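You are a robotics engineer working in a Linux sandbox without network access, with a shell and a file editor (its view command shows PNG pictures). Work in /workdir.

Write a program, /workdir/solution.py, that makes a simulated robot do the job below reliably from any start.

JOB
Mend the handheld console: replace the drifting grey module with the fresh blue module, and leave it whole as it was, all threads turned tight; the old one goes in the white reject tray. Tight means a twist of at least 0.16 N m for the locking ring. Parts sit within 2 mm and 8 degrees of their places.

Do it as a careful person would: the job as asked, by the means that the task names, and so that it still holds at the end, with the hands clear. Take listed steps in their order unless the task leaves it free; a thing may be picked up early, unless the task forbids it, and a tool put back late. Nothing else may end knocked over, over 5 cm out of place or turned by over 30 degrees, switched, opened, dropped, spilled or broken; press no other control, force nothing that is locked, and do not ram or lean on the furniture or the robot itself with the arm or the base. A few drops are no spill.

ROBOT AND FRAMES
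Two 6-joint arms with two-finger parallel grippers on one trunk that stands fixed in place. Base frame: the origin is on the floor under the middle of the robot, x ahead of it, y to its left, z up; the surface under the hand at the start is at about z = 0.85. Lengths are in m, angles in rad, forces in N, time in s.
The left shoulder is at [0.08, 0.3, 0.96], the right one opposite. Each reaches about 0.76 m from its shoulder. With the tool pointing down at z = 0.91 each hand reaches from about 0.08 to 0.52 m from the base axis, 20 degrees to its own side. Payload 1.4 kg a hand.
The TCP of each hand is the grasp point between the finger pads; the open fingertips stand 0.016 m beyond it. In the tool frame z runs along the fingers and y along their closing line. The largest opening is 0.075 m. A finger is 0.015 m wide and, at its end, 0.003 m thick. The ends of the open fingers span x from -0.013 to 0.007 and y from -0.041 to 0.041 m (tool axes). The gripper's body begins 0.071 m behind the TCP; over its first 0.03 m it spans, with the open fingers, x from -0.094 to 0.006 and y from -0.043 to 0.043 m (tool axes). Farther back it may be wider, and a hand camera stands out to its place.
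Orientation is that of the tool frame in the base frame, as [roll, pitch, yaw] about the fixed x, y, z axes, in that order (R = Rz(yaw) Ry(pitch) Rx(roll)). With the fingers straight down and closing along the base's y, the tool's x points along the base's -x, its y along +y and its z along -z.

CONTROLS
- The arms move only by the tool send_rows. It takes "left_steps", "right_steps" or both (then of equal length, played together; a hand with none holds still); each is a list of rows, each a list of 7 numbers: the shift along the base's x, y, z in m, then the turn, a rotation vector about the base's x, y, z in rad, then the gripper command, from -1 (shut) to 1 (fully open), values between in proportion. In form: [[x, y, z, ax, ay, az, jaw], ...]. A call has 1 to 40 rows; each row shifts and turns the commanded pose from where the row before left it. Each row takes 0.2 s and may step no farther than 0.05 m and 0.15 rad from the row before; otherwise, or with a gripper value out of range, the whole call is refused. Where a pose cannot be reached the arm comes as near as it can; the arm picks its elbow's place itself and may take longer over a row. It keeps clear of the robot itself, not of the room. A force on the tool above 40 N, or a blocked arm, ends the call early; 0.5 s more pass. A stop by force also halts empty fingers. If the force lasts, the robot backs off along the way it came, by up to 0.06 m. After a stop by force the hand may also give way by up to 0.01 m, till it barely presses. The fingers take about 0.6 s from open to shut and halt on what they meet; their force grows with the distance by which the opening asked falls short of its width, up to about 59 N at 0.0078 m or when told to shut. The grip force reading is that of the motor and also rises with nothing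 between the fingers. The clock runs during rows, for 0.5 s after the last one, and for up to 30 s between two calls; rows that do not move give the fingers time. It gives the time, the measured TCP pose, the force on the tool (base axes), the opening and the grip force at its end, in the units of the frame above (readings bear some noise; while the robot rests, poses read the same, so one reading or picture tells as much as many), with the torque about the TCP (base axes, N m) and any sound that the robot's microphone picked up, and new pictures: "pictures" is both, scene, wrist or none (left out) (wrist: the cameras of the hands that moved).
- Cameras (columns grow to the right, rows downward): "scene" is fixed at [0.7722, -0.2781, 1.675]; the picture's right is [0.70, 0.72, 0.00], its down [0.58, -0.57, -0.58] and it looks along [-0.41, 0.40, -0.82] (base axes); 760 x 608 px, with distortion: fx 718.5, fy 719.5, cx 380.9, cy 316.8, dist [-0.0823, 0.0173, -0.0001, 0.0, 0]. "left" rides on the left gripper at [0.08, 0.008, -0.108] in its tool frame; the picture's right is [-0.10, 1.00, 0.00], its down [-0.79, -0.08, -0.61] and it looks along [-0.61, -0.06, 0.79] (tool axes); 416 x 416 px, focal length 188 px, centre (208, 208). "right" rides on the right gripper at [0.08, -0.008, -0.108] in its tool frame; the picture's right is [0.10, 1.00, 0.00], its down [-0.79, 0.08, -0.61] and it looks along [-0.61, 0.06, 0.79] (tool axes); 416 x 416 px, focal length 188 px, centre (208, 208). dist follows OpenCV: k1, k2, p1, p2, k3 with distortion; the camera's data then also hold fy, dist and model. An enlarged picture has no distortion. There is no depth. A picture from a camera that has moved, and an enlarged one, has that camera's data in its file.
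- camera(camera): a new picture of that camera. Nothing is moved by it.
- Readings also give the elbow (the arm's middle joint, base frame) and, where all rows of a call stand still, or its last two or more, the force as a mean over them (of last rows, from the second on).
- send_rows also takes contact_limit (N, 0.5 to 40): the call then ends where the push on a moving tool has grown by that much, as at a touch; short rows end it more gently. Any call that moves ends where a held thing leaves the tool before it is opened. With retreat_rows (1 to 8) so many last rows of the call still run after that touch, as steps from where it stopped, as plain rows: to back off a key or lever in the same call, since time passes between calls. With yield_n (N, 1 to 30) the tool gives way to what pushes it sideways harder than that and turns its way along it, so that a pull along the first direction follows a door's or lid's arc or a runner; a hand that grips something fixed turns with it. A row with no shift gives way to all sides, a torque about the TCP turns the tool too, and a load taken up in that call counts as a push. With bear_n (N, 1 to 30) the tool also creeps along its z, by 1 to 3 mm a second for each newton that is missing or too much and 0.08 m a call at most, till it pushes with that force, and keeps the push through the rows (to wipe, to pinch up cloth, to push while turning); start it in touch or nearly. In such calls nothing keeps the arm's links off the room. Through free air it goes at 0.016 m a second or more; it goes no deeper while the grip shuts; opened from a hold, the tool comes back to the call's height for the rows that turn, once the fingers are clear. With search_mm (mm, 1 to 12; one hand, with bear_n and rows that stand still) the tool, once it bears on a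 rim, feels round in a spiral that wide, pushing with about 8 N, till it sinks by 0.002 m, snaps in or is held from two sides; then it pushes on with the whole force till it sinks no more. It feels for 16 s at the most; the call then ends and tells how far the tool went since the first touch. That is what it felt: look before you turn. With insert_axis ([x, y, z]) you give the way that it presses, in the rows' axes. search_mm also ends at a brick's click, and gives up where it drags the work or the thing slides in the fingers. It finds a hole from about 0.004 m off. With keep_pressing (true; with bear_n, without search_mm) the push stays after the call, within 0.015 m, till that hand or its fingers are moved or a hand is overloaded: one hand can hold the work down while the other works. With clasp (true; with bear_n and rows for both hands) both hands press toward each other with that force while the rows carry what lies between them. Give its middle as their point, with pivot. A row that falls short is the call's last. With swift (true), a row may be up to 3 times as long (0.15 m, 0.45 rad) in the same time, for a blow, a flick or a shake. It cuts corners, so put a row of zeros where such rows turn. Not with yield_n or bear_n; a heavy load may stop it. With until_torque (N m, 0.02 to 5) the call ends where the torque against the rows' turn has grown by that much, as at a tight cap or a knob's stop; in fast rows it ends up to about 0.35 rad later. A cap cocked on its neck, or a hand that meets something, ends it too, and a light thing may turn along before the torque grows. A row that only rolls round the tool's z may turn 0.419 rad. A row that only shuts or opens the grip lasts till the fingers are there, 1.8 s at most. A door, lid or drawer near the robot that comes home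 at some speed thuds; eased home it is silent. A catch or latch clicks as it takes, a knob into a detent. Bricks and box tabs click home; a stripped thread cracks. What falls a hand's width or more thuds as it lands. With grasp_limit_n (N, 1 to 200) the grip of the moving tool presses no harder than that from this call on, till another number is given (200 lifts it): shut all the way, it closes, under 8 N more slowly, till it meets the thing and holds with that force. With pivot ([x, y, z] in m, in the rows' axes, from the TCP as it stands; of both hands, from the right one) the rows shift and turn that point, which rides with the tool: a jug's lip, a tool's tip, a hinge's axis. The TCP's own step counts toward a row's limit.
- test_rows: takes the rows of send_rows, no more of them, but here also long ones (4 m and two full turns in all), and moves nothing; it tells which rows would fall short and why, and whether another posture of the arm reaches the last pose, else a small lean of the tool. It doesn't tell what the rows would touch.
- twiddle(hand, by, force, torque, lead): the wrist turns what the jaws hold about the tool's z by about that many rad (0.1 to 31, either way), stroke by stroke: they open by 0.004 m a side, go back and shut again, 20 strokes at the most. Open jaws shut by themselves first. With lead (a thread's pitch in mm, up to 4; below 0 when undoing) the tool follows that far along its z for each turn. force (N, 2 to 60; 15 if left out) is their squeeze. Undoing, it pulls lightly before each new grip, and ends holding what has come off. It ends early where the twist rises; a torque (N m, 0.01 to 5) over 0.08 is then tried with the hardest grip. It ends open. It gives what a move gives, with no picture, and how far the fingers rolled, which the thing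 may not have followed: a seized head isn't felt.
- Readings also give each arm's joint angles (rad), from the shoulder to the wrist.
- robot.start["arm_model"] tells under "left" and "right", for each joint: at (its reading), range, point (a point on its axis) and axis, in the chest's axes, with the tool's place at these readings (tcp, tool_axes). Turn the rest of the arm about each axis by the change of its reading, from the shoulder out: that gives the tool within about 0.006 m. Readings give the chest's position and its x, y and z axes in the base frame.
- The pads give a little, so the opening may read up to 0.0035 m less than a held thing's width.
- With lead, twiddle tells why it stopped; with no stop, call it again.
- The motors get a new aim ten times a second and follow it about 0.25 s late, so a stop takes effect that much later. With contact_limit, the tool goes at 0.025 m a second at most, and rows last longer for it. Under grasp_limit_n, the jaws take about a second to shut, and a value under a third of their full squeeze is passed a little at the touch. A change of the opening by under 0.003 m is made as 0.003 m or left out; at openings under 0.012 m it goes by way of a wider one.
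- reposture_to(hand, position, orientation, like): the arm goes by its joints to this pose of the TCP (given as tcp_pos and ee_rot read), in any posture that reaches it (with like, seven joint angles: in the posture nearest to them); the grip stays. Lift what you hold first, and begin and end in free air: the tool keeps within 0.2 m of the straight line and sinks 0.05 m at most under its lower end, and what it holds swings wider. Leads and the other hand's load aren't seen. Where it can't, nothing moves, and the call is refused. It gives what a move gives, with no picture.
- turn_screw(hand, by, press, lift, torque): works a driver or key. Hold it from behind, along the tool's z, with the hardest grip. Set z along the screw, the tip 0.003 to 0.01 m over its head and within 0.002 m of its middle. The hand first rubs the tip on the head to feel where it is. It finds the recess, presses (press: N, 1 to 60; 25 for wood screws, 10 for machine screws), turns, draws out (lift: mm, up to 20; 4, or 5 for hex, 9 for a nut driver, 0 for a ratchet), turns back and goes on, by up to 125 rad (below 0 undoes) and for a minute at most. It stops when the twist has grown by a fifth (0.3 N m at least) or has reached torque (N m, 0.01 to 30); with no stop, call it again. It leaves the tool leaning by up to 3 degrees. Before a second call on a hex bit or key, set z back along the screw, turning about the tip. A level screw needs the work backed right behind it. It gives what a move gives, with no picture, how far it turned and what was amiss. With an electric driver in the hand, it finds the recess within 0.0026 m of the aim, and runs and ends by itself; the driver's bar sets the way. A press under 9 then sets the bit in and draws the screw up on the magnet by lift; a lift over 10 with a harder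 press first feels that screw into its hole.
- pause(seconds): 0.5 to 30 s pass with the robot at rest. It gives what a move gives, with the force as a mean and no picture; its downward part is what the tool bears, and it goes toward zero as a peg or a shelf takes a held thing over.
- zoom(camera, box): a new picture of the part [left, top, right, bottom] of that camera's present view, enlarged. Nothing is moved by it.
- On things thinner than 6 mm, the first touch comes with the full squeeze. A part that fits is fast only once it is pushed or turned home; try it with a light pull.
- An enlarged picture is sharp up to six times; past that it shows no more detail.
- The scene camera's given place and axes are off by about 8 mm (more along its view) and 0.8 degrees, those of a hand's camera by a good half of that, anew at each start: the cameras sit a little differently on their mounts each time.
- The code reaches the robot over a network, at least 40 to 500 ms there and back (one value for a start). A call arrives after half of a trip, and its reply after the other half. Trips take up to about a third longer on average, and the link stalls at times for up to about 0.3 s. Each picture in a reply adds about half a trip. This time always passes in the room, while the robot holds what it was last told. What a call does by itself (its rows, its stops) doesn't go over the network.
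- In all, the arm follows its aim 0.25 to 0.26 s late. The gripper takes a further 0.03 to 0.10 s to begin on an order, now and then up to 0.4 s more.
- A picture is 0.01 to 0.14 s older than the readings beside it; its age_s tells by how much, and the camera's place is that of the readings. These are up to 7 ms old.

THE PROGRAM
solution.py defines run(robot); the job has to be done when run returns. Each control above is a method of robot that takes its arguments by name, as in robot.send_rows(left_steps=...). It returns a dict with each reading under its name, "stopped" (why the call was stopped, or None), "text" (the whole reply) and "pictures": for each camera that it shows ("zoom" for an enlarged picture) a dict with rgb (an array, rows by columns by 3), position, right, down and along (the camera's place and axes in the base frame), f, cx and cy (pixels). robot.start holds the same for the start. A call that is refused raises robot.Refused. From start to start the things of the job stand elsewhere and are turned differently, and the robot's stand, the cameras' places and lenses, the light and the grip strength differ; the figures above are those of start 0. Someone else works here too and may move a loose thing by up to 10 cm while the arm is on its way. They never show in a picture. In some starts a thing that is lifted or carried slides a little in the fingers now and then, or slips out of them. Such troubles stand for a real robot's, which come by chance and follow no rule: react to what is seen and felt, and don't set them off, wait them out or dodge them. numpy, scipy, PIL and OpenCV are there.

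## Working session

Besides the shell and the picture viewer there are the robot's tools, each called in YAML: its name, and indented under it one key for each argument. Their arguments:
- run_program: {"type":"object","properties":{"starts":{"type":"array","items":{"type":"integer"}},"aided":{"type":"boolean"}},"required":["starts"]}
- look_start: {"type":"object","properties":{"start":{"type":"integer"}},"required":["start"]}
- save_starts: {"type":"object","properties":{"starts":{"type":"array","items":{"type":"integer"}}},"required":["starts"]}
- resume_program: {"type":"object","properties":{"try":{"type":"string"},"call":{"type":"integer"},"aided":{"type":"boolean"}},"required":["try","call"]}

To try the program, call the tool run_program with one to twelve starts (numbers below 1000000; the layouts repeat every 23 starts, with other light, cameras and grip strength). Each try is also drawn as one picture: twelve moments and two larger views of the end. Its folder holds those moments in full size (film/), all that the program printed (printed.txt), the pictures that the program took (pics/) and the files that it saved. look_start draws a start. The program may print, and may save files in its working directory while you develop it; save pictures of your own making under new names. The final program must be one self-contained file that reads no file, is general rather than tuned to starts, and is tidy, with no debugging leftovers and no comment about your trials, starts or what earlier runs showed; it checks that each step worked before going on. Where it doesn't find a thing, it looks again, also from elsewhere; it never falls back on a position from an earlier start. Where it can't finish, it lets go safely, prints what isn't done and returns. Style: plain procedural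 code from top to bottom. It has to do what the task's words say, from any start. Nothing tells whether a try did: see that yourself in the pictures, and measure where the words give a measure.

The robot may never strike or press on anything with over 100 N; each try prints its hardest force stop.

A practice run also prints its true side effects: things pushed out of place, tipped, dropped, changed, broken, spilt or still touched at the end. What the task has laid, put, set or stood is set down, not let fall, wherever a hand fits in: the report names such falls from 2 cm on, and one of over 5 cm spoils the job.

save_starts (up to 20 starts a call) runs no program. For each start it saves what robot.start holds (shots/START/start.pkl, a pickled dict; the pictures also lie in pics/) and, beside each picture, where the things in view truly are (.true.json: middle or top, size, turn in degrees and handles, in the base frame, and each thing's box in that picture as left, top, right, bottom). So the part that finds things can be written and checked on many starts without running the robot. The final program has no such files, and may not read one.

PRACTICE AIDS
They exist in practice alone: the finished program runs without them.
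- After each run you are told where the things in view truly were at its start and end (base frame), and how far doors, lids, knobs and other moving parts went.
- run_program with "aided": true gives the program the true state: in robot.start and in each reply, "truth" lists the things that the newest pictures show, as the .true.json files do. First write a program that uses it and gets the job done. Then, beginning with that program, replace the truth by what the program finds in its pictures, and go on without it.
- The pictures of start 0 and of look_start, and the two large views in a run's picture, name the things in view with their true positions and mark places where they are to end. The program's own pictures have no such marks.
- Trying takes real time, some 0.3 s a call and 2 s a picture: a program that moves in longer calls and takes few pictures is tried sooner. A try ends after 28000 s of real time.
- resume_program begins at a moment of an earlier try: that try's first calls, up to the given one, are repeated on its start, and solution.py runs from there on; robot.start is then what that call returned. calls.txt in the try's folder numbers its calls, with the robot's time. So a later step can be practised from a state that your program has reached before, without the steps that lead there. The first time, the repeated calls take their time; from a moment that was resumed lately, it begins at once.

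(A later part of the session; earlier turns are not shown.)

run_program:
  starts: [42,0,4,7]
  aided: true

```text
start 42: the program ran to its end; ended at 972 s after 591 calls; force stops 0; side effects: none; picture: runs/056_start42/film.png
truly, at the start (base frame, m): fresh blue module middle [0.406, 0.371, 0.861], turned 5.0 degrees; console grip cover middle [0.47, 0.161, 0.874], turned -90.0 degrees; console thumb cap middle [0.482, 0.161, 0.887], turned -90.0 degrees; white reject tray top [0.46, -0.135, 0.854], turned -90.0 degrees; spares tray middle [0.46, 0.275, 0.853], turned -90.0 degrees; white reject tray middle [0.46, -0.135, 0.853], turned -90.0 degrees; handheld console middle [0.47, 0.07, 0.873], turned -90.0 degrees; sponge middle [0.65, 0.22, 0.866]; rubber stamp middle [0.665, 0.385, 0.889], turned -90.0 degrees; board brush middle [0.645, -0.15, 0.867], turned -10.0 degrees; repair ticket middle [0.637, 0.5, 0.85], turned -90.0 degrees; new joystick module middle [0.746, 0.21, 0.863], turned -90.0 degrees; new joystick module middle [0.746, 0.172, 0.863], turned -90.0 degrees; scrap tray middle [0.77, 0.3, 0.867], turned -90.0 degrees; new joystick module middle [0.746, 0.134, 0.863], turned -90.0 degrees; ink pad middle [0.75, 0.495, 0.858], turned -90.0 degrees
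truly, at the end (base frame, m): fresh blue module middle [0.406, 0.371, 0.861], turned 5.0 degrees; locking ring middle [0.482, 0.161, 0.872], turned -90.0 degrees; console grip cover middle [0.47, 0.161, 0.874], turned -90.0 degrees; console thumb cap middle [0.45, 0.435, 0.858], turned -116.0 degrees; drifting grey module middle [0.482, 0.16, 0.875], turned -90.0 degrees; white reject tray top [0.46, -0.135, 0.854], turned -90.0 degrees; spares tray middle [0.46, 0.275, 0.853], turned -90.0 degrees; repair ticket middle [0.637, 0.5, 0.85], turned -90.0 degrees; white reject tray middle [0.46, -0.135, 0.853], turned -90.0 degrees; rubber stamp middle [0.665, 0.385, 0.889], turned -90.0 degrees; handheld console middle [0.47, 0.07, 0.873], turned -90.0 degrees; ink pad middle [0.75, 0.495, 0.858], turned -90.0 degrees; sponge middle [0.65, 0.22, 0.866]; scrap tray middle [0.77, 0.3, 0.867], turned -90.0 degrees; new joystick module middle [0.746, 0.21, 0.863], turned -90.0 degrees; board brush middle [0.645, -0.15, 0.867], turned -10.0 degrees
0, in outer
    out = inner(*a, **k)
  File "solution.py", line 955, in locate
    raise Trouble(f"the {name} was not where it should be")
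<run_path>.Trouble: the thumb cap was not where it should be

clock 971 calls 591 cpu 189 ['T [450, 435, 858] y-116.0 t64', 'the thumb cap was not where it should be@51', 'the thumb cap was not where it should be@127', 'the thumb cap was not where it should be@200', 'the thumb cap was not where it should be@278', 'the thumb cap was not where it should be@355', 'the thumb cap was not where it should be@434', 'the thumb cap was not where it should be@517', 'the thumb cap was not where it should be@591']

start 0: the program ran to its end; ended at 756 s after 643 calls; force stops 0; side effects: none; picture: runs/056_start0/film.png
truly, at the start (base frame, m): fresh blue module middle [0.521, 0.292, 0.861], turned 77.0 degrees; console grip cover middle [0.42, 0.111, 0.874], turned -90.0 degrees; console thumb cap middle [0.432, 0.111, 0.887], turned -90.0 degrees; white reject tray top [0.41, -0.185, 0.854], turned -90.0 degrees; spares tray middle [0.41, 0.225, 0.853], turned -90.0 degrees; white reject tray middle [0.41, -0.185, 0.853], turned -90.0 degrees; rubber stamp middle [0.615, 0.335, 0.889], turned -90.0 degrees; board brush middle [0.595, -0.2, 0.867], turned -10.0 degrees; repair ticket middle [0.587, 0.45, 0.85], turned -90.0 degrees; sponge middle [0.6, 0.17, 0.866]; handheld console middle [0.42, 0.02, 0.873], turned -90.0 degrees; ink pad middle [0.7, 0.445, 0.858], turned -90.0 degrees; flux-stained main board middle [0.613, -0.05, 0.854], turned -90.0 degrees; scrap tray middle [0.72, 0.25, 0.867], turned -90.0 degrees; worn joystick module middle [0.723, 0.272, 0.863], turned -90.0 degrees; new joystick module middle [0.696, 0.16, 0.863], turned -90.0 degrees
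truly, at the end (base frame, m): fresh blue module middle [0.521, 0.292, 0.861], turned 77.0 degrees; console grip cover middle [0.42, 0.111, 0.874], turned -90.0 degrees; console thumb cap middle [0.376, 0.317, 0.858], turned -76.0 degrees; drifting grey module middle [0.432, 0.11, 0.875], turned -90.0 degrees; white reject tray top [0.41, -0.185, 0.854], turned -90.0 degrees; spares tray middle [0.41, 0.225, 0.853], turned -90.0 degrees; handheld console middle [0.42, 0.02, 0.873], turned -90.0 degrees; white reject tray middle [0.41, -0.185, 0.853], turned -90.0 degrees; rubber stamp middle [0.615, 0.335, 0.889], turned -90.0 degrees; repair ticket middle [0.587, 0.45, 0.85], turned -90.0 degrees; sponge middle [0.6, 0.17, 0.866]; ink pad middle [0.7, 0.445, 0.858], turned -90.0 degrees; flux-stained main board middle [0.613, -0.05, 0.854], turned -90.0 degrees; board brush middle [0.595, -0.2, 0.867], turned -10.0 degrees; worn joystick module middle [0.723, 0.272, 0.863], turned -90.0 degrees; scrap tray middle [0.72, 0.25, 0.867], turned -90.0 degrees
0, in outer
    out = inner(*a, **k)
  File "solution.py", line 955, in locate
    raise Trouble(f"the {name} was not where it should be")
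<run_path>.Trouble: the thumb cap was not where it should be

clock 755 calls 643 cpu 221 ['T [376, 317, 858] y-76.0 t64', 'the thumb cap was not where it should be@51', 'the thumb cap was not where it should be@138', 'the thumb cap was not where it should be@224', 'the thumb cap was not where it should be@309', 'the thumb cap was not where it should be@395', 'the thumb cap was not where it should be@472', 'the thumb cap was not where it should be@558', 'the thumb cap was not where it should be@643']

start 4: the program ran to its end; ended at 185 s after 114 calls; force stops 0; side effects: handheld thumb is still touched; handheld spares is still touched; picture: runs/056_start4/film.png
truly, at the start (base frame, m): fresh blue module middle [0.559, 0.213, 0.861], turned 93.0 degrees; console grip cover middle [0.47, 0.211, 0.874], turned -90.0 degrees; console thumb cap middle [0.482, 0.211, 0.887], turned -90.0 degrees; white reject tray top [0.46, -0.085, 0.854], turned -90.0 degrees; spares tray middle [0.46, 0.325, 0.853], turned -90.0 degrees; handheld console middle [0.47, 0.12, 0.873], turned -90.0 degrees; white reject tray middle [0.46, -0.085, 0.853], turned -90.0 degrees; sponge middle [0.65, 0.27, 0.866]; rubber stamp middle [0.665, 0.435, 0.889], turned -90.0 degrees; board brush middle [0.645, -0.1, 0.867], turned -10.0 degrees; repair ticket middle [0.637, 0.55, 0.85], turned -90.0 degrees; new joystick module middle [0.746, 0.26, 0.863], turned -90.0 degrees; new joystick module middle [0.746, 0.222, 0.863], turned -90.0 degrees; flux-stained main board middle [0.663, 0.05, 0.854], turned -90.0 degrees; new joystick module middle [0.746, 0.184, 0.863], turned -90.0 degrees; scrap tray middle [0.77, 0.35, 0.867], turned -90.0 degrees
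truly, at the end (base frame, m): fresh blue module middle [0.559, 0.213, 0.861], turned 93.0 degrees; locking ring middle [0.482, 0.211, 0.872], turned -90.0 degrees; console grip cover middle [0.47, 0.211, 0.874], turned -90.0 degrees; console thumb cap middle [0.477, 0.442, 0.874], turned -168.0 degrees; drifting grey module middle [0.482, 0.21, 0.875], turned -90.0 degrees; white reject tray top [0.46, -0.085, 0.854], turned -90.0 degrees; spares tray middle [0.461, 0.325, 0.853], turned -90.0 degrees; rubber stamp middle [0.665, 0.435, 0.889], turned -90.0 degrees; repair ticket middle [0.637, 0.55, 0.85], turned -90.0 degrees; sponge middle [0.65, 0.27, 0.866]; white reject tray middle [0.46, -0.085, 0.853], turned -90.0 degrees; ink pad middle [0.75, 0.545, 0.858], turned -90.0 degrees; scrap tray middle [0.77, 0.35, 0.867], turned -90.0 degrees; worn joystick module middle [0.773, 0.333, 0.863], turned -50.0 degrees; new joystick module middle [0.746, 0.26, 0.863], turned -90.0 degrees; handheld console middle [0.47, 0.12, 0.873], turned -90.0 degrees
truly, parts that move: tweezers leg turns from 0 (shut) to 4 (open) degrees: -0 at the start, -0 to -0 on the way, -0 at the end
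^^^^^^
  File "solution.py", line 563, in reach
    raise Trouble(f"the {arm['name']} hand cannot reach {np.round(pose[:3, 3], 3)}")
<run_path>.Trouble: the left hand cannot reach [0.466 0.208 0.914]

clock 185 calls 114 cpu 34 ['T [516, 422, 858] y-103.0 t64', 'the thumb cap was not where it should be@51', 'something was in the way of the thumb cap@101', 'the left hand cannot reach [0.466 0.208 0.914]@104', 'the left hand cannot reach [0.466 0.208 0.914]@106', 'the left hand cannot reach [0.466 0.208 0.914]@108', 'the left hand cannot reach [0.466 0.208 0.914]@110', 'the left hand cannot reach [0.466 0.208 0.914]@112', 'the left hand cannot reach [0.466 0.208 0.914]@114']

start 7: the program ran to its end; ended at 665 s after 351 calls; force stops 0; side effects: none; picture: runs/056_start7/film.png
truly, at the start (base frame, m): fresh blue module middle [0.461, 0.326, 0.861], turned -71.0 degrees; console grip cover middle [0.47, 0.111, 0.874], turned -90.0 degrees; console thumb cap middle [0.482, 0.111, 0.887], turned -90.0 degrees; white reject tray top [0.46, -0.185, 0.854], turned -90.0 degrees; spares tray middle [0.46, 0.225, 0.853], turned -90.0 degrees; white reject tray middle [0.46, -0.185, 0.853], turned -90.0 degrees; board brush middle [0.645, -0.2, 0.867], turned -10.0 degrees; rubber stamp middle [0.665, 0.335, 0.889], turned -90.0 degrees; sponge middle [0.65, 0.17, 0.866]; handheld console middle [0.47, 0.02, 0.873], turned -90.0 degrees; flux-stained main board middle [0.663, -0.05, 0.854], turned -90.0 degrees; new joystick module middle [0.746, 0.16, 0.863], turned -90.0 degrees; scrap tray middle [0.77, 0.25, 0.867], turned -90.0 degrees; worn joystick module middle [0.773, 0.233, 0.863], turned -50.0 degrees; new joystick module middle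 [0.746, 0.122, 0.863], turned -90.0 degrees; board tray middle [0.705, -0.05, 0.856], turned -90.0 degrees
truly, at the end (base frame, m): fresh blue module middle [0.461, 0.326, 0.861], turned -71.0 degrees; console grip cover middle [0.47, 0.111, 0.874], turned -90.0 degrees; console thumb cap middle [0.516, 0.3, 0.858], turned 117.0 degrees; drifting grey module middle [0.482, 0.11, 0.875], turned -90.0 degrees; white reject tray top [0.46, -0.185, 0.854], turned -90.0 degrees; spares tray middle [0.46, 0.223, 0.853], turned -90.0 degrees; rubber stamp middle [0.665, 0.335, 0.889], turned -90.0 degrees; sponge middle [0.65, 0.17, 0.866]; white reject tray middle [0.46, -0.185, 0.853], turned -90.0 degrees; repair ticket middle [0.637, 0.45, 0.85], turned -90.0 degrees; scrap tray middle [0.77, 0.25, 0.867], turned -90.0 degrees; worn joystick module middle [0.773, 0.233, 0.863], turned -50.0 degrees; new joystick module middle [0.746, 0.16, 0.863], turned -90.0 degrees; ink pad middle [0.75, 0.445, 0.858], turned -90.0 degrees; new joystick module middle [0.746, 0.122, 0.863], turned -90.0 degrees; handheld console middle [0.47, 0.02, 0.873], turned -90.0 degrees
0, in outer
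    out = inner(*a, **k)
  File "solution.py", line 955, in locate
    raise Trouble(f"the {name} was not where it should be")
<run_path>.Trouble: the thumb cap was not where it should be

clock 664 calls 351 cpu 155 ['T [478, 296, 858] y-75.0 t64', 'the thumb cap was not where it should be@51', 'the thumb cap was not where it should be@91', 'the fingers did not shut on the thumb cap@141', 'the thumb cap was not where it should be@165', 'the thumb cap was not where it should be@218', 'the thumb cap was not where it should be@267', 'the thumb cap was not where it should be@329', 'the thumb cap was not where it should be@351']
```

```bash
cd /workdir; ls dev dev/src; wc -l dev/src/*.py; cat dev/build.sh; cat dev/z2.py; cat dev/lg.sh
```

```text
dev:
a1.py
a3.py
a4.py
base0.py
base1.py
build.sh
cal1.py
cal10.py
cal11.py
cal12.py
cal2.pkl
cal2.py
cal3.py
cal4.py
cal5.py
cal6.py
cal7.py
cal8.pkl
cal8.py
cal9.py
drop.py
e1.py
e2.py
e3.py
e4.py
e5.py
e6.py
ed.py
fit.py
fm.py
full.py
kin.py
lab.py
lg.sh
mont.py
mounts.pkl
ortho.py
overlay.py
overlay_v1.py
plot.py
r1.py
src
src_042
src_048
src_053
src_v1
tab.py
vis0.py
w.py
x1.py
x10.py
x11.py
x12.py
x13.py
x14.py
x2.py
x2_head.txt
x3.py
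x4.py
x5.py
x6.py
x7.py
x8.py
x9.py
xlib.py
y1.py
z1.py
z2.py

dev/src:
10_geom.py
20_solids.py
25_parts.py
30_fit.py
40_arm.py
50_look.py
60_handle.py
70_parts.py
80_run.py
   76 dev/src/10_geom.py
   38 dev/src/20_solids.py
   55 dev/src/25_parts.py
  228 dev/src/30_fit.py
  231 dev/src/40_arm.py
  257 dev/src/50_look.py
  441 dev/src/60_handle.py
  200 dev/src/70_parts.py
   63 dev/src/80_run.py
 1589 total
#!/bin/bash
# usage: build.sh [experiment.py]   (none: final program)
cd /workdir
if [ -z "$1" ]; then cat dev/src/*.py > solution.py; else cat dev/src/*.py dev/overlay.py "$@" > solution.py; fi
python3 -m py_compile solution.py && wc -l solution.py
import random
def topple():
    left = arms["left"]
    if CAP not in spots: spots[CAP] = bare_spots(left, CAP)
    hold_console(23); reach_for(left, CAP); pull(left, CAP, (0.03, 0.042, 0.054))
    home = spots[CAP][0]
    for _ in range(500):
        a, r = RNG.uniform(0, 360), RNG.uniform(0.03, 0.09)
        xy = home[:2, 3] + r * np.array([np.cos(a * DEG), np.sin(a * DEG)])
        rel = apply(inv(places["console"]), [*xy, 0])
        way = a + RNG.choice([0, 180]) + RNG.uniform(-30, 30)
        pose = frame([*xy, TABLE + 0.003], euler(way, 28, -way))
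        if rel[1] > 0.175 and can_hold(left, inv(left["load"]), [pose], 0.6): break
    carry(left, above(pose, 0.012)); see_in_hand(left); lead(left, pose @ inv(left["load"]))
    let_go(left); rest(left); overview()
    places[CAP] = home
    log("TOPPLED", truth_str("console thumb cap")); DEV["troubles"].append("T " + truth_str("console thumb cap")[18:])
def run(robot):
    global RNG
    RNG = random.Random(int(robot.start["pictures"]["scene"]["rgb"].sum()))
    spy = Spy(robot)
    arms.update(left=new_arm(spy, "left"), right=new_arm(spy, "right"))
    seated.update((CAP, COVER, RING, OLD)); lost.add(NEW)
    try:
        _persist(find_console)
        for k in range(4):
            _persist(topple); checkpoint("t%d" % k)
            _persist(put_on, CAP); DEV["troubles"].append("OK@%d" % DEV["calls"])
    except Exception:
        import traceback; tb = traceback.format_exc(); log(tb); print(tb[-200:])
    print("clock %.0f calls %d cpu %.0f" % (DEV["clock"], DEV["calls"], time.process_time()), DEV["troubles"])
DEV["keep"] = True
#!/bin/bash
# lg.sh RUN FROM TO [pattern] [width]
awk -v a=$2 -v b=$3 '{n=substr($1,2)+0; if (n>=a && n<=b) print}' /workdir/runs/$1/log.txt | grep -vE " (let_go|rest|wide_view|overview|fetch|recover) " | grep -E "${4:-.}" | sed -e 's/console grip //g; s/console thumb //g; s/handheld //g; s/worn joystick module \[[^;]*;\?//g; s/new joystick module \[[^;]*;\?//g; s/new thumb cap \[[^;]*;\?//g; s/drifting //g; s/fresh //g;s/  */ /g' | cut -c1-${5:-200}
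```

```bash
cd /workdir; cat dev/src/10_geom.py dev/src/20_solids.py dev/src/25_parts.py
```

```text
from itertools import product

import cv2
import numpy as np
from scipy.ndimage import map_coordinates
from scipy.optimize import least_squares
from scipy.spatial import ConvexHull
from scipy.spatial.transform import Rotation

MM = 0.001
DEG = np.pi / 180
UP = np.array([0.0, 0.0, 1.0])
inv = np.linalg.inv
norm = np.linalg.norm


# ---------------------------------------------------------------- poses (4 x 4 matrices)

def rotmat(vector):
    return cv2.Rodrigues(np.array(vector, float))[0]


def rotvec(matrix):
    return Rotation.from_matrix(matrix[:3, :3]).as_rotvec()


def euler(way, tilt, spin=0):
    """The turn that spins a thing about its own z and then tilts that axis toward a way, all in degrees."""
    return Rotation.from_euler("ZYZ", [way, tilt, spin], degrees=True).as_matrix()


def frame(place=(0, 0, 0), turn=(0, 0, 0)):
    pose = np.eye(4)
    pose[:3, :3] = turn if np.ndim(turn) == 2 else rotmat(turn)
    pose[:3, 3] = place
    return pose


def apply(pose, points):
    return np.asarray(points) @ pose[:3, :3].T + pose[:3, 3]


def nudge(pose, step):
    """The pose shifted by step[:3] and turned about its own origin by step[3:], in outer axes."""
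    return frame(pose[:3, 3] + step[:3], rotmat(step[3:]) @ pose[:3, :3])


def gap(pose, goal):
    """The step that nudges pose onto goal."""
    return np.r_[goal[:3, 3] - pose[:3, 3], rotvec(goal[:3, :3] @ pose[:3, :3].T)]


def shifted(pose, shift):
    return frame(pose[:3, 3] + shift, pose[:3, :3])


def above(pose, height):
    return shifted(pose, UP * height)


def wrap(angle):
    return (angle + np.pi) % (2 * np.pi) - np.pi


def yaw_of(pose):
    return np.arctan2(pose[1, 0] - pose[0, 1], pose[0, 0] + pose[1, 1])


def tilt_of(pose):
    return np.arccos(np.clip(pose[2, 2], -1, 1))


def upright(pose, z=None):
    return frame([pose[0, 3], pose[1, 3], pose[2, 3] if z is None else z], UP * yaw_of(pose))


# ---------------------------------------------------------------- shapes: convex solids, in mm

def rect(x0, x1, y0, y1):
    return [(x0, y0), (x1, y0), (x1, y1), (x0, y1)]


def circle(radius, x=0.0, y=0.0, count=36):
    angles = np.arange(count) * 2 * np.pi / count
    return np.c_[x + radius * np.cos(angles), y + radius * np.sin(angles)]


def grip_outline(x, half, y0, y1, radius):
    """The outline of the console's grip: square on the screen's side, rounded on the other."""
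    angles = np.linspace(0, np.pi / 2, 6)
    arc = np.c_[half - radius + radius * np.cos(angles), y1 - radius + radius * np.sin(angles)]
    return np.vstack([[(-half, y0), (half, y0)], arc, arc[::-1] * [-1, 1]]) + [x, 0]


def hull(colour, points):
    points = np.asarray(points, float) * MM
    planes = np.unique(ConvexHull(points).equations.round(7), axis=0)
    return {"colour": colour, "points": points, "planes": planes}


def solid(colour, *levels):
    """The hull of outlines, each followed by the heights at which it lies."""
    return hull(colour, [(x, y, z) for outline, *heights in levels for z in heights for x, y in outline])


def placed(pose, shape, colour=None):
    result = []
    for piece in shape:
        normals = piece["planes"][:, :3] @ pose[:3, :3].T
        result.append({"colour": colour or piece["colour"], "points": apply(pose, piece["points"]),
                       "planes": np.c_[normals, piece["planes"][:, 3] - normals @ pose[:3, 3]]})
    return result


# Each part has its origin at the middle of its underside, on the axis of the stick. Its axes are those of the
# console: x away from the player, y toward the grip with the drifting stick, z up.

def module_shape(plastic):
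    plate = [(-10.35, -12.85), (4.45, -12.85), (10.35, -6.95), (10.35, 10.85), (-10.35, 10.85)]
    return [solid(plastic, (plate, 0, 3.15)),
            solid("grey", (rect(-6.5, 6.5, -6.5, 6.5), 3.15, 13.9)),
            solid(plastic, (rect(-4.5, 4.5, 6.5, 9.2), 3.85, 11.15), (rect(-2.2, 2.2, 6.5, 9.2), 13.4)),
            solid(plastic, (rect(6.5, 9.2, -4.5, 4.5), 3.85, 11.15), (rect(6.5, 9.2, -2.2, 2.2), 13.4)),
            solid("metal", (rect(-4, 4, -11.45, -6.5), 3.15, 5.15)),
            solid("metal", (rect(-3.25, 3.25, -11.25, -6.5), 5.15, 8.4)),
            solid("grey", (circle(1.73, count=16), 13.9, 21), (circle(1.05, count=16), 21.7)),
            solid("dark", (circle(4.6, count=24), 13.9, 13.95))]


HUES = ("orange", "gold", "green", "blue", "white")
CAP, COVER, RING, OLD, NEW = "thumb cap", "grip cover", "locking ring", "grey module", "blue module"
SHAPES = {
    CAP: [solid("dark", (circle(9.8), 13.7, 17.1), (circle(8.95), 17.5)), solid("dark", (circle(4.4), 0, 13.7))],
    COVER: [solid("orange", (grip_outline(-12, 50, -26.66, 27, 17.6), 0, 19.3),
                  (grip_outline(-12, 49, -25.66, 26, 16.6), 20.3)),
            solid("dark", (rect(-49.6, -26.4, -3.6, 3.6), 20.3, 21.9)),
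            solid("dark", (rect(-41.6, -34.4, -11.6, 11.6), 20.3, 21.9)),
            solid("white", (rect(13.8, 32.1, -21.1, 13.1), 20.3, 20.35)),
            solid("mask", (circle(8.5, count=12), 20.3, 20.35))],
    RING: [solid("gold", (circle(22.35), 0, 13.4), (circle(21.55), 15.7)), solid("dark", (circle(6.45), 15.7, 15.75))],
    OLD: module_shape("pale"),
    NEW: module_shape("blue"),
}
SEATS = {name: frame([0, 0, 14.3 * MM if name == CAP else 0]) for name in SHAPES}
POCKET = [(-10.75, -13.25), (4.7, -13.25), (10.75, -7.2), (10.75, 11.25), (-10.75, 11.25)]
SCREEN = [solid("metal", (rect(-62, 38, -155, -27), -14, 3))]
SOCKET = SCREEN + [solid("green", (grip_outline(-12.2, 44.75, -21.7, 21.7, 11.5), -0.05, 0)),
                   solid("metal", (circle(19.15), 0, 4.85)),
                   solid("mask", (POCKET, 4.85, 4.9)),
                   solid("metal", (rect(32.35, 36, -24, 7), 0, 3.6)),
                   solid("metal", (rect(-60, -56.45, -24, 7), 0, 3.6)),
                   solid("metal", (rect(-42, -26, 21.55, 25), 0, 3.6))]
LEFT_GRIP = (SCREEN + SHAPES[COVER][:-1] + placed(SEATS[CAP], SHAPES[CAP])
             + [solid("dark", (circle(7.4), 20.3, 20.35))])
RIGHT_STICK = frame([0, -182 * MM, 0])
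RIGHT_GRIP = placed(inv(RIGHT_STICK), SCREEN) + [
    solid("orange", (grip_outline(-12, 50, -26.8, 27, 17.6) * [1, -1], -1.2, 18.5),
          (grip_outline(-12, 48.2, -25, 25.2, 15.8) * [1, -1], 20.3)),
    solid("dark", (circle(9.85), 27.6, 30.9)),
    solid("dark", (circle(6.8, count=24), 20.3), (circle(4.4, count=24), 27.6)),
    *(solid("dark", (circle(4.5, x + row, y, 16), 20.3, 21.9))
      for x, y in ((-46, 13), (-43, 0), (-38, -13)) for row in (0, 14))]
BODY = [solid("metal", (rect(-62, 38, -209, 27), -14, 0))] + placed(RIGHT_STICK, RIGHT_GRIP)
HAND = np.array([(80, 0, -108), *((x, y, -71) for x in (-94, 6) for y in (-43, 43))]) * MM   # camera and housing
FINGERTIP = np.array([(x, thickness, z) for x0, x1, thickness, z in ((-8, 4, 3, 16), (-17, 5, 5, 5), (-25, 5, 7, -6))
                      for x in np.linspace(x0, x1, 3)]) * MM
FINGER = [hull("mask", [(x, y, z) for x0, x1, thickness, z in levels for x in (x0, x1) for y in (-0.5, thickness)])
          for levels in ([(-9, 5, 4, 17), (-26, 6, 8, -6)], [(-26, 6, 8, -6), (-34, 9, 21, -40)])]
```

```bash
cd /workdir; cat dev/src/30_fit.py dev/src/40_arm.py
```

```text
# ---------------------------------------------------------------- fitting shapes to pictures

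def hollows(image, focal):
    """By how much each pixel lies below its surroundings on every side."""
    image, half = cv2.GaussianBlur(image, (0, 0), focal / 150), int(focal / 12)
    bars = [cv2.line(np.zeros((2 * half + 1,) * 2, np.uint8), (half - x, half - y), (half + x, half + y), 1)
            for x, y in np.round(circle(half, count=16)[:8]).astype(int).tolist()]
    return np.min([cv2.morphologyEx(image, cv2.MORPH_CLOSE, bar) for bar in bars], axis=0) - image


def colour_map(picture, colour):
    """How much each pixel looks like the colour: about 1 for yes and 0 for no."""
    if colour not in picture:
        red, green, blue = np.moveaxis(picture["smooth"], 2, 0)
        total = red + green + blue + 40
        if colour == "orange":
            value = (red - blue) / total * 3.2 - 0.25
        elif colour == "gold":
            value = (np.minimum(red, 1.3 * green) - blue) / total * 3.0 - 0.2
        elif colour == "green":
            value = (green - np.maximum(red, 0.8 * blue)) / total * 5.0
        elif colour == "blue":
            value = (blue - np.maximum(red, 0.8 * green)) / total * 4.0
        elif colour == "white":
            value = np.minimum(blue, red) / 170
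        elif colour == "spot":
            value = np.maximum(1.8 * hollows(np.log(red + 10), picture["f"]),
                               0.7 * hollows(-np.log(red + 10), picture["f"]))
        else:
            value = np.zeros_like(red)
        picture[colour] = np.clip(value, -0.1, 1.2)
    return picture[colour]


def project(picture, points):
    local = apply(inv(picture["pose"]), points)
    return local[..., :2] / np.maximum(local[..., 2:], 0.01) * picture["f"] + picture["centre"]


def rays(picture, pixels):
    """Directions through pixels, scaled to unit depth."""
    flat = (np.asarray(pixels) - picture["centre"]) / picture["f"]
    return np.concatenate([flat, np.ones_like(flat[..., :1])], -1) @ picture["pose"][:3, :3].T


def on_level(picture, pixel, z):
    ray = rays(picture, pixel)
    return picture["pose"][:3, 3] + ray * (z - picture["pose"][2, 3]) / min(ray[2], -1e-3)


def first_hit(picture, pixels, scene):
    """For each pixel, the number of the nearest solid (-1 for none) and its depth."""
    origin, directions = picture["pose"][:3, 3], rays(picture, pixels)
    which, depth = np.full(len(pixels), -1), np.full(len(pixels), np.inf)
    for number, piece in enumerate(scene):
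        rate = directions @ piece["planes"][:, :3].T + 1e-12
        reach = -(piece["planes"][:, :3] @ origin + piece["planes"][:, 3]) / rate
        enter, leave = np.where(rate < 0, reach, 0).max(1), np.where(rate > 0, reach, np.inf).min(1)
        hit = (enter < leave) & (enter > 0) & (enter < depth)
        which[hit], depth[hit] = number, enter[hit]
    return which, depth


def outline_samples(picture, piece):
    """Evenly spaced places on a solid's outline: the two corners, the share between them, pixel and normal."""
    corners = project(picture, piece["points"])
    first = cv2.convexHull(corners.astype(np.float32), returnPoints=False)[:, 0]
    second = np.roll(first, -1)
    sides = corners[second] - corners[first]
    lengths = norm(sides, axis=1) + 1e-9
    ends = np.r_[0, np.cumsum(lengths)]
    at = np.arange(2.0, ends[-1], max(4.0, ends[-1] / 400))
    side = np.searchsorted(ends, at, "right") - 1
    share = (at - ends[side]) / lengths[side]
    pixels = corners[first[side]] + sides[side] * share[:, None]
    normals = sides[side][:, ::-1] * [1, -1] / lengths[side, None]
    depth = np.maximum(apply(inv(picture["pose"]), piece["points"])[:, 2], 0.01)
    near, far = depth[first[side]], depth[second[side]]
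    share = share * near / (share * near + (1 - share) * far)
    inside = ((pixels > 3) & (pixels < np.array(picture["smooth"].shape[1::-1]) - 3)).all(1)
    inside &= np.minimum(near, far) > 0.01
    return first[side][inside], second[side][inside], share[inside], pixels[inside], normals[inside]


def sample(image, pixels):
    return map_coordinates(image, [pixels[..., 1] - 0.5, pixels[..., 0] - 0.5], order=1, mode="nearest")


def nearest_edge(picture, pixels, normals, inner, outer, reach):
    """Along each normal, the offset and the strength of the best step from colour inner to colour outer."""
    offsets = np.arange(-np.ceil(reach) - 3, np.ceil(reach) + 3.1, 0.5)
    along = normals[:, ::-1] * [-1, 1]
    grid = (pixels[:, None, None] + offsets[:, None, None] * normals[:, None, None]
            + np.array([-1.5, 0, 1.5])[:, None] * along[:, None, None])
    rgb = np.stack([sample(picture["smooth"][..., c], grid).mean(2) for c in range(3)], -1)
    if inner in HUES or outer in HUES:
        profile = sample(colour_map(picture, inner) - colour_map(picture, outer), grid).mean(2)
        step = profile[:, 3:-7] - profile[:, 7:-3]
    else:
        step = norm(rgb[:, 3:-7] - rgb[:, 7:-3], axis=2) / (rgb[:, 5:-5].mean(2) + 40)
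    peak = (step[:, 1:-1] >= step[:, :-2]) & (step[:, 1:-1] > step[:, 2:])
    worth = peak * np.clip(step[:, 1:-1], 0, 0.4) * np.exp(-0.7 * (offsets[6:-6] / reach) ** 2)
    rows, best = np.arange(len(pixels)), worth.argmax(1)
    window = rgb[rows[:, None], best[:, None] + np.arange(1, 12)]
    change = window[:, 0] - window[:, -1]
    share = np.einsum("nkc,nc->nk", window - window[:, -1:], change) / ((change ** 2).sum(1)[:, None] + 1e-6)
    offset = offsets[best + 6] + np.clip(0.5 * np.clip(share, 0, 1).sum(1) - 2.75, -1.5, 1.5)
    return offset, np.where(worth.max(1) > 0, step[rows, best + 1], 0)


def visible_outlines(picture, pose, shape, others):
    """The outlines of the shape's solids that the camera sees, grouped by the colours on their two sides. Each
    row of a group holds: solid, two corners, the share between them, pixel (2) and normal (2)."""
    scene = placed(pose, shape) + list(others)
    colours = np.array([piece["colour"] for piece in scene] + ["plain"])
    groups = []
    for number, piece in enumerate(scene[:len(shape)]):
        if piece["colour"] == "mask":
            continue
        first, second, share, pixels, normals = outline_samples(picture, piece)
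        points = piece["points"][first] * (1 - share[:, None]) + piece["points"][second] * share[:, None]
        depth = apply(inv(picture["pose"]), points)[:, 2]
        front, _ = first_hit(picture, pixels - normals, scene)
        behind, behind_depth = first_hit(picture, pixels + 1.5 * normals, scene)
        seen = (front == number) & (behind_depth > depth - 0.5 * MM - 4 * depth / picture["f"])
        rows = np.c_[np.full(len(first), number), first, second, share, pixels, normals]
        for outer in sorted(set(colours[behind[seen]]) - {piece["colour"], "mask"}):
            if piece["colour"] != "metal" or outer in HUES:
                groups.append((piece["colour"], outer, rows[seen & (colours[behind] == outer)]))
    return groups


def find_edges(picture, pose, shape, others, reach):
    """The rows of the visible outlines, with the pixel of the edge found and how far it can be trusted."""
    found = [np.zeros((0, 9))]
    for inner, outer, rows in visible_outlines(picture, pose, shape, others):
        offset, strength = nearest_edge(picture, rows[:, 4:6], rows[:, 6:8], inner, outer, reach)
        rows[:, 4:6] += offset[:, None] * rows[:, 6:8]
        found.append(np.c_[rows, np.clip((strength - 0.04) / 0.1, 0, 1)])
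    return np.vstack(found)


def edge_points(shape, edges):
    start = np.cumsum([0] + [len(piece["points"]) for piece in shape])[edges[:, 0].astype(int)]
    points = np.vstack([piece["points"] for piece in shape])
    return (points[start + edges[:, 1].astype(int)] * (1 - edges[:, 3:4])
            + points[start + edges[:, 2].astype(int)] * edges[:, 3:4])


def fit(pictures, shape, guess, spread, others=(), reach=4 * MM, prior=None):
    """Refine a pose, known to within spread (three shifts, three turns), until the shape's outlines lie on the
    pictures' edges. Gives the pose, the share of the outline that matches and the information matrix."""
    pose, prior = guess, guess if prior is None else prior
    stiffness = np.diag(1 / np.asarray(spread, float) ** 2)
    scales = [p["f"] / norm(guess[:3, 3] - p["pose"][:3, 3]) for p in pictures]
    for stage in (1, 0.7, 0.45, 0.25, 0.12, 0, 0):
        widths = [max(stage * reach * scale, 2.0) for scale in scales]
        edges = [find_edges(p, pose, shape, others, width) for p, width in zip(pictures, widths)]
        if sum(map(len, edges)) < 12:
            return guess, 0.0, np.zeros((6, 6))
        for strictness in (0.7, 0.5, 0.35):
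            information, pull, matches = np.zeros((6, 6)), np.zeros(6), []
            for picture, rows, width in zip(pictures, edges, widths):
                points = apply(pose, edge_points(shape, rows))
                local = apply(inv(picture["pose"]), points)
                normals = rows[:, 6:8]
                miss = ((rows[:, 4:6] - project(picture, points)) * normals).sum(1)
                slope = np.c_[normals, -(local[:, :2] * normals).sum(1) / local[:, 2]] * picture["f"] / local[:, 2:]
                slope = slope @ picture["pose"][:3, :3].T
                slope = np.c_[slope, np.cross(points - pose[:3, 3], slope)]
                soft = max(strictness * width, 1.0)
                weight = rows[:, 8] / (1 + (miss / soft) ** 2) ** 2 / (2 * soft) ** 2
                information += (slope.T * weight) @ slope
                pull += slope.T @ (weight * miss)
                matches.append((rows[:, 8] > 0.3) & (np.abs(miss) < 1.5))
            pose = nudge(pose, np.linalg.solve(information + stiffness, pull + stiffness @ gap(pose, prior)))
    return pose, np.concatenate(matches).mean(), information


def edge_map(picture, inner, outer, octant):
    """How much each pixel looks like an edge from colour inner to colour outer that faces the given way."""
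    key = (inner, outer, octant) if inner in HUES or outer in HUES else ("any", octant % 8)
    if key not in picture:
        x, y = np.cos(octant * np.pi / 8), np.sin(octant * np.pi / 8)
        image = picture["smooth"] if key[0] == "any" else colour_map(picture, outer) - colour_map(picture, inner)
        slope_x, slope_y = (cv2.Sobel(image, cv2.CV_32F, i, 1 - i) / 4 for i in (1, 0))
        across, along = x * slope_x + y * slope_y, x * slope_y - y * slope_x
        if key[0] == "any":
            step = (norm(across, axis=2) - norm(along, axis=2)) / (image.mean(2) + 40)
        else:
            step = across - np.abs(along)
        value = step / (np.abs(step) + 0.15) * (step > 0.02)
        picture[key] = cv2.GaussianBlur(value.astype(np.float32), (0, 0), 0.7)
    return picture[key]


def slide(picture, pose, shape, others, span):
    """Shift a pose across the picture, by up to span, to where its outlines match best. Gives score and pose."""
    origin = project(picture, pose[:3, 3])
    pad = int(span * picture["f"] / norm(pose[:3, 3] - picture["pose"][:3, 3])) + 1
    height, width = picture["smooth"].shape[:2]
    total, count = np.zeros((2 * pad + 1, 2 * pad + 1), np.float32), 8
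    for inner, outer, rows in visible_outlines(picture, pose, shape, others):
        octants = np.round(np.arctan2(rows[:, 7], rows[:, 6]) * 8 / np.pi).astype(int) % 16
        for (x, y), octant in zip(rows[:, 4:6].astype(int), octants):
            left, right, top, low = max(x - pad, 0), min(x + pad + 1, width), max(y - pad, 0), min(y + pad + 1, height)
            total[top - y + pad:low - y + pad, left - x + pad:right - x + pad] += edge_map(
                picture, inner, outer, octant)[top:low, left:right]
        count += len(rows)
    row, column = np.unravel_index(total.argmax(), total.shape)
    place = on_level(picture, origin + [column - pad, row - pad], pose[2, 3])
    return total.max() / count, frame(place, pose[:3, :3])


def recognise(picture, shape, guesses, spread, others=(), span=15 * MM):
    """The best fit of a shape from several rough poses. Gives the pose and the share of outline that matches."""
    size = np.ptp(np.vstack([piece["points"] for piece in shape if piece["colour"] != "mask"]), axis=0).max()
    ratio = min(1.0, 64 * norm(guesses[0][:3, 3] - picture["pose"][:3, 3]) / (min(size, 0.06) * picture["f"]))
    small = {"smooth": cv2.resize(picture["smooth"], None, fx=ratio, fy=ratio, interpolation=cv2.INTER_AREA),
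             "pose": picture["pose"], "f": picture["f"] * ratio, "centre": picture["centre"] * ratio}
    ranked = sorted((slide(small, guess, shape, others, span) for guess in guesses), key=lambda x: -x[0])
    fits = []
    for _, pose in ranked[:4 + len(ranked) // 60]:
        pose = slide(small, pose, shape, others, size / 8)[1]
        fits.append(fit([picture], shape, pose, spread, others, reach=min(size / 12, 5 * MM))[:2])
    return max(fits, key=lambda x: x[1])


# ---------------------------------------------------------------- the arms

JOINTS = [0, 1, 3, 4, 5, 6]
STIFFNESS = np.array([80.0, 80.0, 80.0, 10.0, 10.0, 10.0])        # N m per rad
FRICTION = np.array([0.005, 0.016, 0.011, 0.007, 0.008, 0.008])   # rad by which a joint trails its aim
PAD = np.array([-2.0, 0.0, 10.0]) * MM                            # where the fingers hold things, in tool axes
WIDEST = 0.075

arms = {}


class Trouble(Exception):
    """A step did not work."""


def new_arm(robot, name):
    model = robot.start["arm_model"][name]
    axes = np.array(model["axis"])[JOINTS]
    arm = {"robot": robot, "name": name, "axes": axes / norm(axes, axis=1, keepdims=True),
           "points": np.array(model["point"])[JOINTS], "at": np.array(model["at"])[JOINTS],
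           "range": np.array(model["range"])[JOINTS].T, "tool": frame(model["tcp"], squared(model["tool_axes"])),
           "chest": frame(robot.start["chest position"], squared(robot.start["chest axes"])),
           "offsets": np.zeros(6), "shift": np.eye(4), "side": 1 if name == "left" else -1,
           "opening": WIDEST, "holds": None, "presses": False, "force": 23}
    take_reading(arm, robot.start)
    camera = robot.start["pictures"][name]
    arm["aim"] = arm["joints"]
    arm["lens"] = {"f": camera["f"], "centre": np.array([camera["cx"], camera["cy"]]), "size": camera["rgb"].shape[0]}
    arm["mount"] = arm["rated mount"] = inv(tool(arm)) @ camera_pose(camera)
    return arm


def squared(axes):
    """The rotation nearest to these three axes."""
    left, _, right = np.linalg.svd(np.transpose(axes))
    return left @ right


def camera_pose(camera):
    return frame(camera["position"], squared([camera["right"], camera["down"], camera["along"]]))


def forward(arm, joints):
    """The tool's pose as it reads at these joint angles, and its Jacobian."""
    pose, axes, points = arm["chest"], [], []
    for axis, point, angle in zip(arm["axes"], arm["points"], joints - arm["at"]):
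        axes.append(pose[:3, :3] @ axis)
        points.append(apply(pose, point))
        turn = rotmat(axis * angle)
        pose = pose @ frame(point - turn @ point, turn)
    pose = pose @ arm["tool"]
    return pose, np.vstack([np.cross(axes, pose[:3, 3] - points).T, np.transpose(axes)])


def backward(arm, goal, joints):
    """The joint angles near these at which the tool's pose reads as goal, or None."""
    for _ in range(30):
        pose, jacobian = forward(arm, joints)
        miss = gap(pose, goal)
        if np.abs(miss).max() < 1e-5:
            return joints
        step = np.linalg.solve(jacobian.T @ jacobian + 1e-6 * np.eye(6), jacobian.T @ miss)
        joints = joints + step / max(1, np.abs(step).max() / 0.4)
    return None


def tool(arm, joints=None):
    """The tool's true pose, as far as the calibration knows it."""
    return arm["shift"] @ forward(arm, (arm["joints"] if joints is None else joints) + arm["offsets"])[0]


def joints_for(arm, pose, margin=0.05, bend=0.55):
    """The joint readings at which the tool truly has this pose, or None where that takes a joint too near its end
    or the elbow too straight."""
    out = pose[:3, 3] - apply(arm["chest"], arm["points"][0])
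    bearing, sign = np.arctan2(out[1], out[0]), arm["axes"][0, 2]
    seed = np.array([sign * bearing, 0.7, 1.0, 1.3, np.pi / 2, sign * wrap(bearing - heading(pose))])
    joints = backward(arm, inv(arm["shift"]) @ pose, seed)
    if joints is None:
        return None
    joints = joints - arm["offsets"]
    room = np.minimum(joints - arm["range"][0], arm["range"][1] - joints)
    return joints if room.min() > margin and joints[2] > bend else None


def hand_turn(yaw, lean, toward=None):
    """Fingers down, closing across the way yaw, and tipped by lean toward that way or another."""
    toward = yaw if toward is None else toward
    return rotmat(lean * np.array([np.sin(toward), -np.cos(toward), 0])) @ rotmat(UP * yaw) @ np.diag([-1, 1, -1])


def heading(pose):
    return np.arctan2(-pose[0, 1], pose[1, 1])


def hand_at(point, turn):
    """The tool's pose with the finger pads at this point."""
    return frame(point - turn @ PAD, turn)


def pads(arm):
    return apply(tool(arm), PAD)


def carried(arm):
    """The pose of the part in the fingers."""
    return tool(arm) @ arm["load"]


def take_reading(arm, reply):
    side = arm["name"]
    pose = frame(reply[side + "_tcp_pos"], Rotation.from_euler("xyz", reply[side + "_ee_rot"]).as_matrix())
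    arm["joints"] = backward(arm, pose, np.array(reply[side + "_joint angles"])[JOINTS])
    arm["width"] = reply[side + "_gripper_width"]
    arm["twist"] = reply[side + "_ft_torque"][2]
    arm["push"] = reply[side + "_ft_force"][2]


def play(arm, path, opening=None, **options):
    """Lead the arm's aim through a list of joint angles, one row each. A stop slackens both arms."""
    arm["opening"] = arm["opening"] if opening is None else min(opening, WIDEST)
    jaw = 2 * arm["opening"] / WIDEST - 1
    poses = [forward(arm, joints)[0] for joints in [arm["aim"], *path]]
    rows = []
    for step in map(gap, poses, poses[1:]):
        count = int(max(norm(step[:3]) / 0.045, norm(step[3:]) / 0.14)) + 1
        rows += [[*map(float, step / count), float(jaw)]] * count
    arm["news"] = ""
    for start in range(0, len(rows), 40):
        try:
            reply = arm["robot"].send_rows(**{arm["name"] + "_steps": rows[start:start + 40]}, **options)
        except arm["robot"].Refused as refusal:
            arm["aim"] = arm["joints"]
            raise Trouble(f"a move was refused ({refusal})")
        for other in arms.values():
            if other["presses"] and reply[other["name"] + "_ft_force"][2] < 8:
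                other["presses"], other["aim"] = False, other["joints"]
        take_reading(arm, reply)
        arm["news"] += reply["text"]
        if reply["stopped"] or "out of reach" in reply["text"]:
            arm["aim"] = arm["joints"]
            raise Trouble(reply["stopped"] or f"a pose was out of the {arm['name']} hand's reach")
    arm["aim"] = path[-1]


def line(arm, first, last, pace):
    """Joint angles from first to last, with the wrist turning evenly and the tool going straight."""
    start = forward(arm, first)[0]
    step = gap(start, forward(arm, last)[0])
    turn = max(norm(step[3:]), 1.4 * np.abs(last - first)[:4].max())
    count = int(max(norm(step[:3]) / pace, turn / min(8 * pace, 0.13))) + 1
    steps = np.r_[np.ones(count - 1), (0.6, 0.3, 0.1) if pace > 0.01 else 1]
    path = []
    for share in np.cumsum(steps) / count:
        joints = first + share * (last - first)
        for _ in range(3):
            pose, jacobian = forward(arm, joints)
            joints[:3] += np.linalg.solve(jacobian[:3, :3], start[:3, 3] + share * step[:3] - pose[:3, 3])
        path.append(joints)
    return path


def reach(arm, pose):
    joints = joints_for(arm, pose, margin=0.03, bend=0.3)
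    if joints is None:
        raise Trouble(f"the {arm['name']} hand cannot reach {np.round(pose[:3, 3], 3)}")
    return joints


def within_range(arm, joints):
    return np.clip(joints, arm["range"][0] + 0.03, arm["range"][1] - 0.03)


def raised(arm, joints, height):
    """The joint angles with the tool that much higher; at the wrist's limit the hand tips instead."""
    for _ in range(8):
        joints = within_range(arm, joints + np.linalg.solve(forward(arm, joints)[1], np.r_[UP * height / 8, 0, 0, 0]))
    return joints


def steer(arm, goals, pace, opening=None):
    """Lead the aim straight from one set of joint angles to the next, each joint ahead by as much as it trails."""
    path, last = [], arm["aim"]
    for goal in goals:
        for joints in line(arm, last, goal, pace):
            path.append(within_range(arm, joints + FRICTION * np.tanh((joints - last) / min(0.1 * pace, 0.001))))
            last = joints
    play(arm, path + [last], opening)


def lead(arm, *poses, pace=0.004, opening=None):
    """Lead the aim through poses at which the hand may be touching something."""
    steer(arm, [reach(arm, pose) for pose in poses], pace, opening)


def settle(arm):
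    """What the arm ends off its aim in free air is partly drift of the aim, and is allowed for."""
    arm["aim"] = arm["aim"] + 0.4 * (arm["joints"] - arm["aim"])


def move(arm, *poses, pace=0.025, opening=None):
    lead(arm, *poses, pace=pace, opening=opening)
    settle(arm)


def loaded(arm, joints, force):
    """The aim at which the finger pads, staying at these joint angles, press with this force."""
    pose, jacobian = forward(arm, joints + arm["offsets"])
    return within_range(arm, joints + jacobian.T @ np.r_[force, np.cross(pose[:3, :3] @ PAD, force)] / STIFFNESS)


def ramp(first, last, count):
    return list(np.linspace(first, last, count + 1)[1:])


def work(arm, stages):
    """Take the hand through stages of (pose, force, rows), so that at each pose it pushes with that force."""
    path, last, load = [], arm["joints"], arm["aim"] - arm["joints"]
    for pose, force, count in stages:
        joints = reach(arm, pose)
        aim = loaded(arm, joints, np.array(force, float))
        trail = FRICTION * np.tanh((joints - last) / 0.003)
        path += [within_range(arm, step + trail) for step in ramp(last + load, aim, count)]
        last, load = joints, aim - joints
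    play(arm, path + [last + load])


def set_fingers(arm, opening, **options):
    play(arm, [arm["aim"]] * 2, opening, **options)
```

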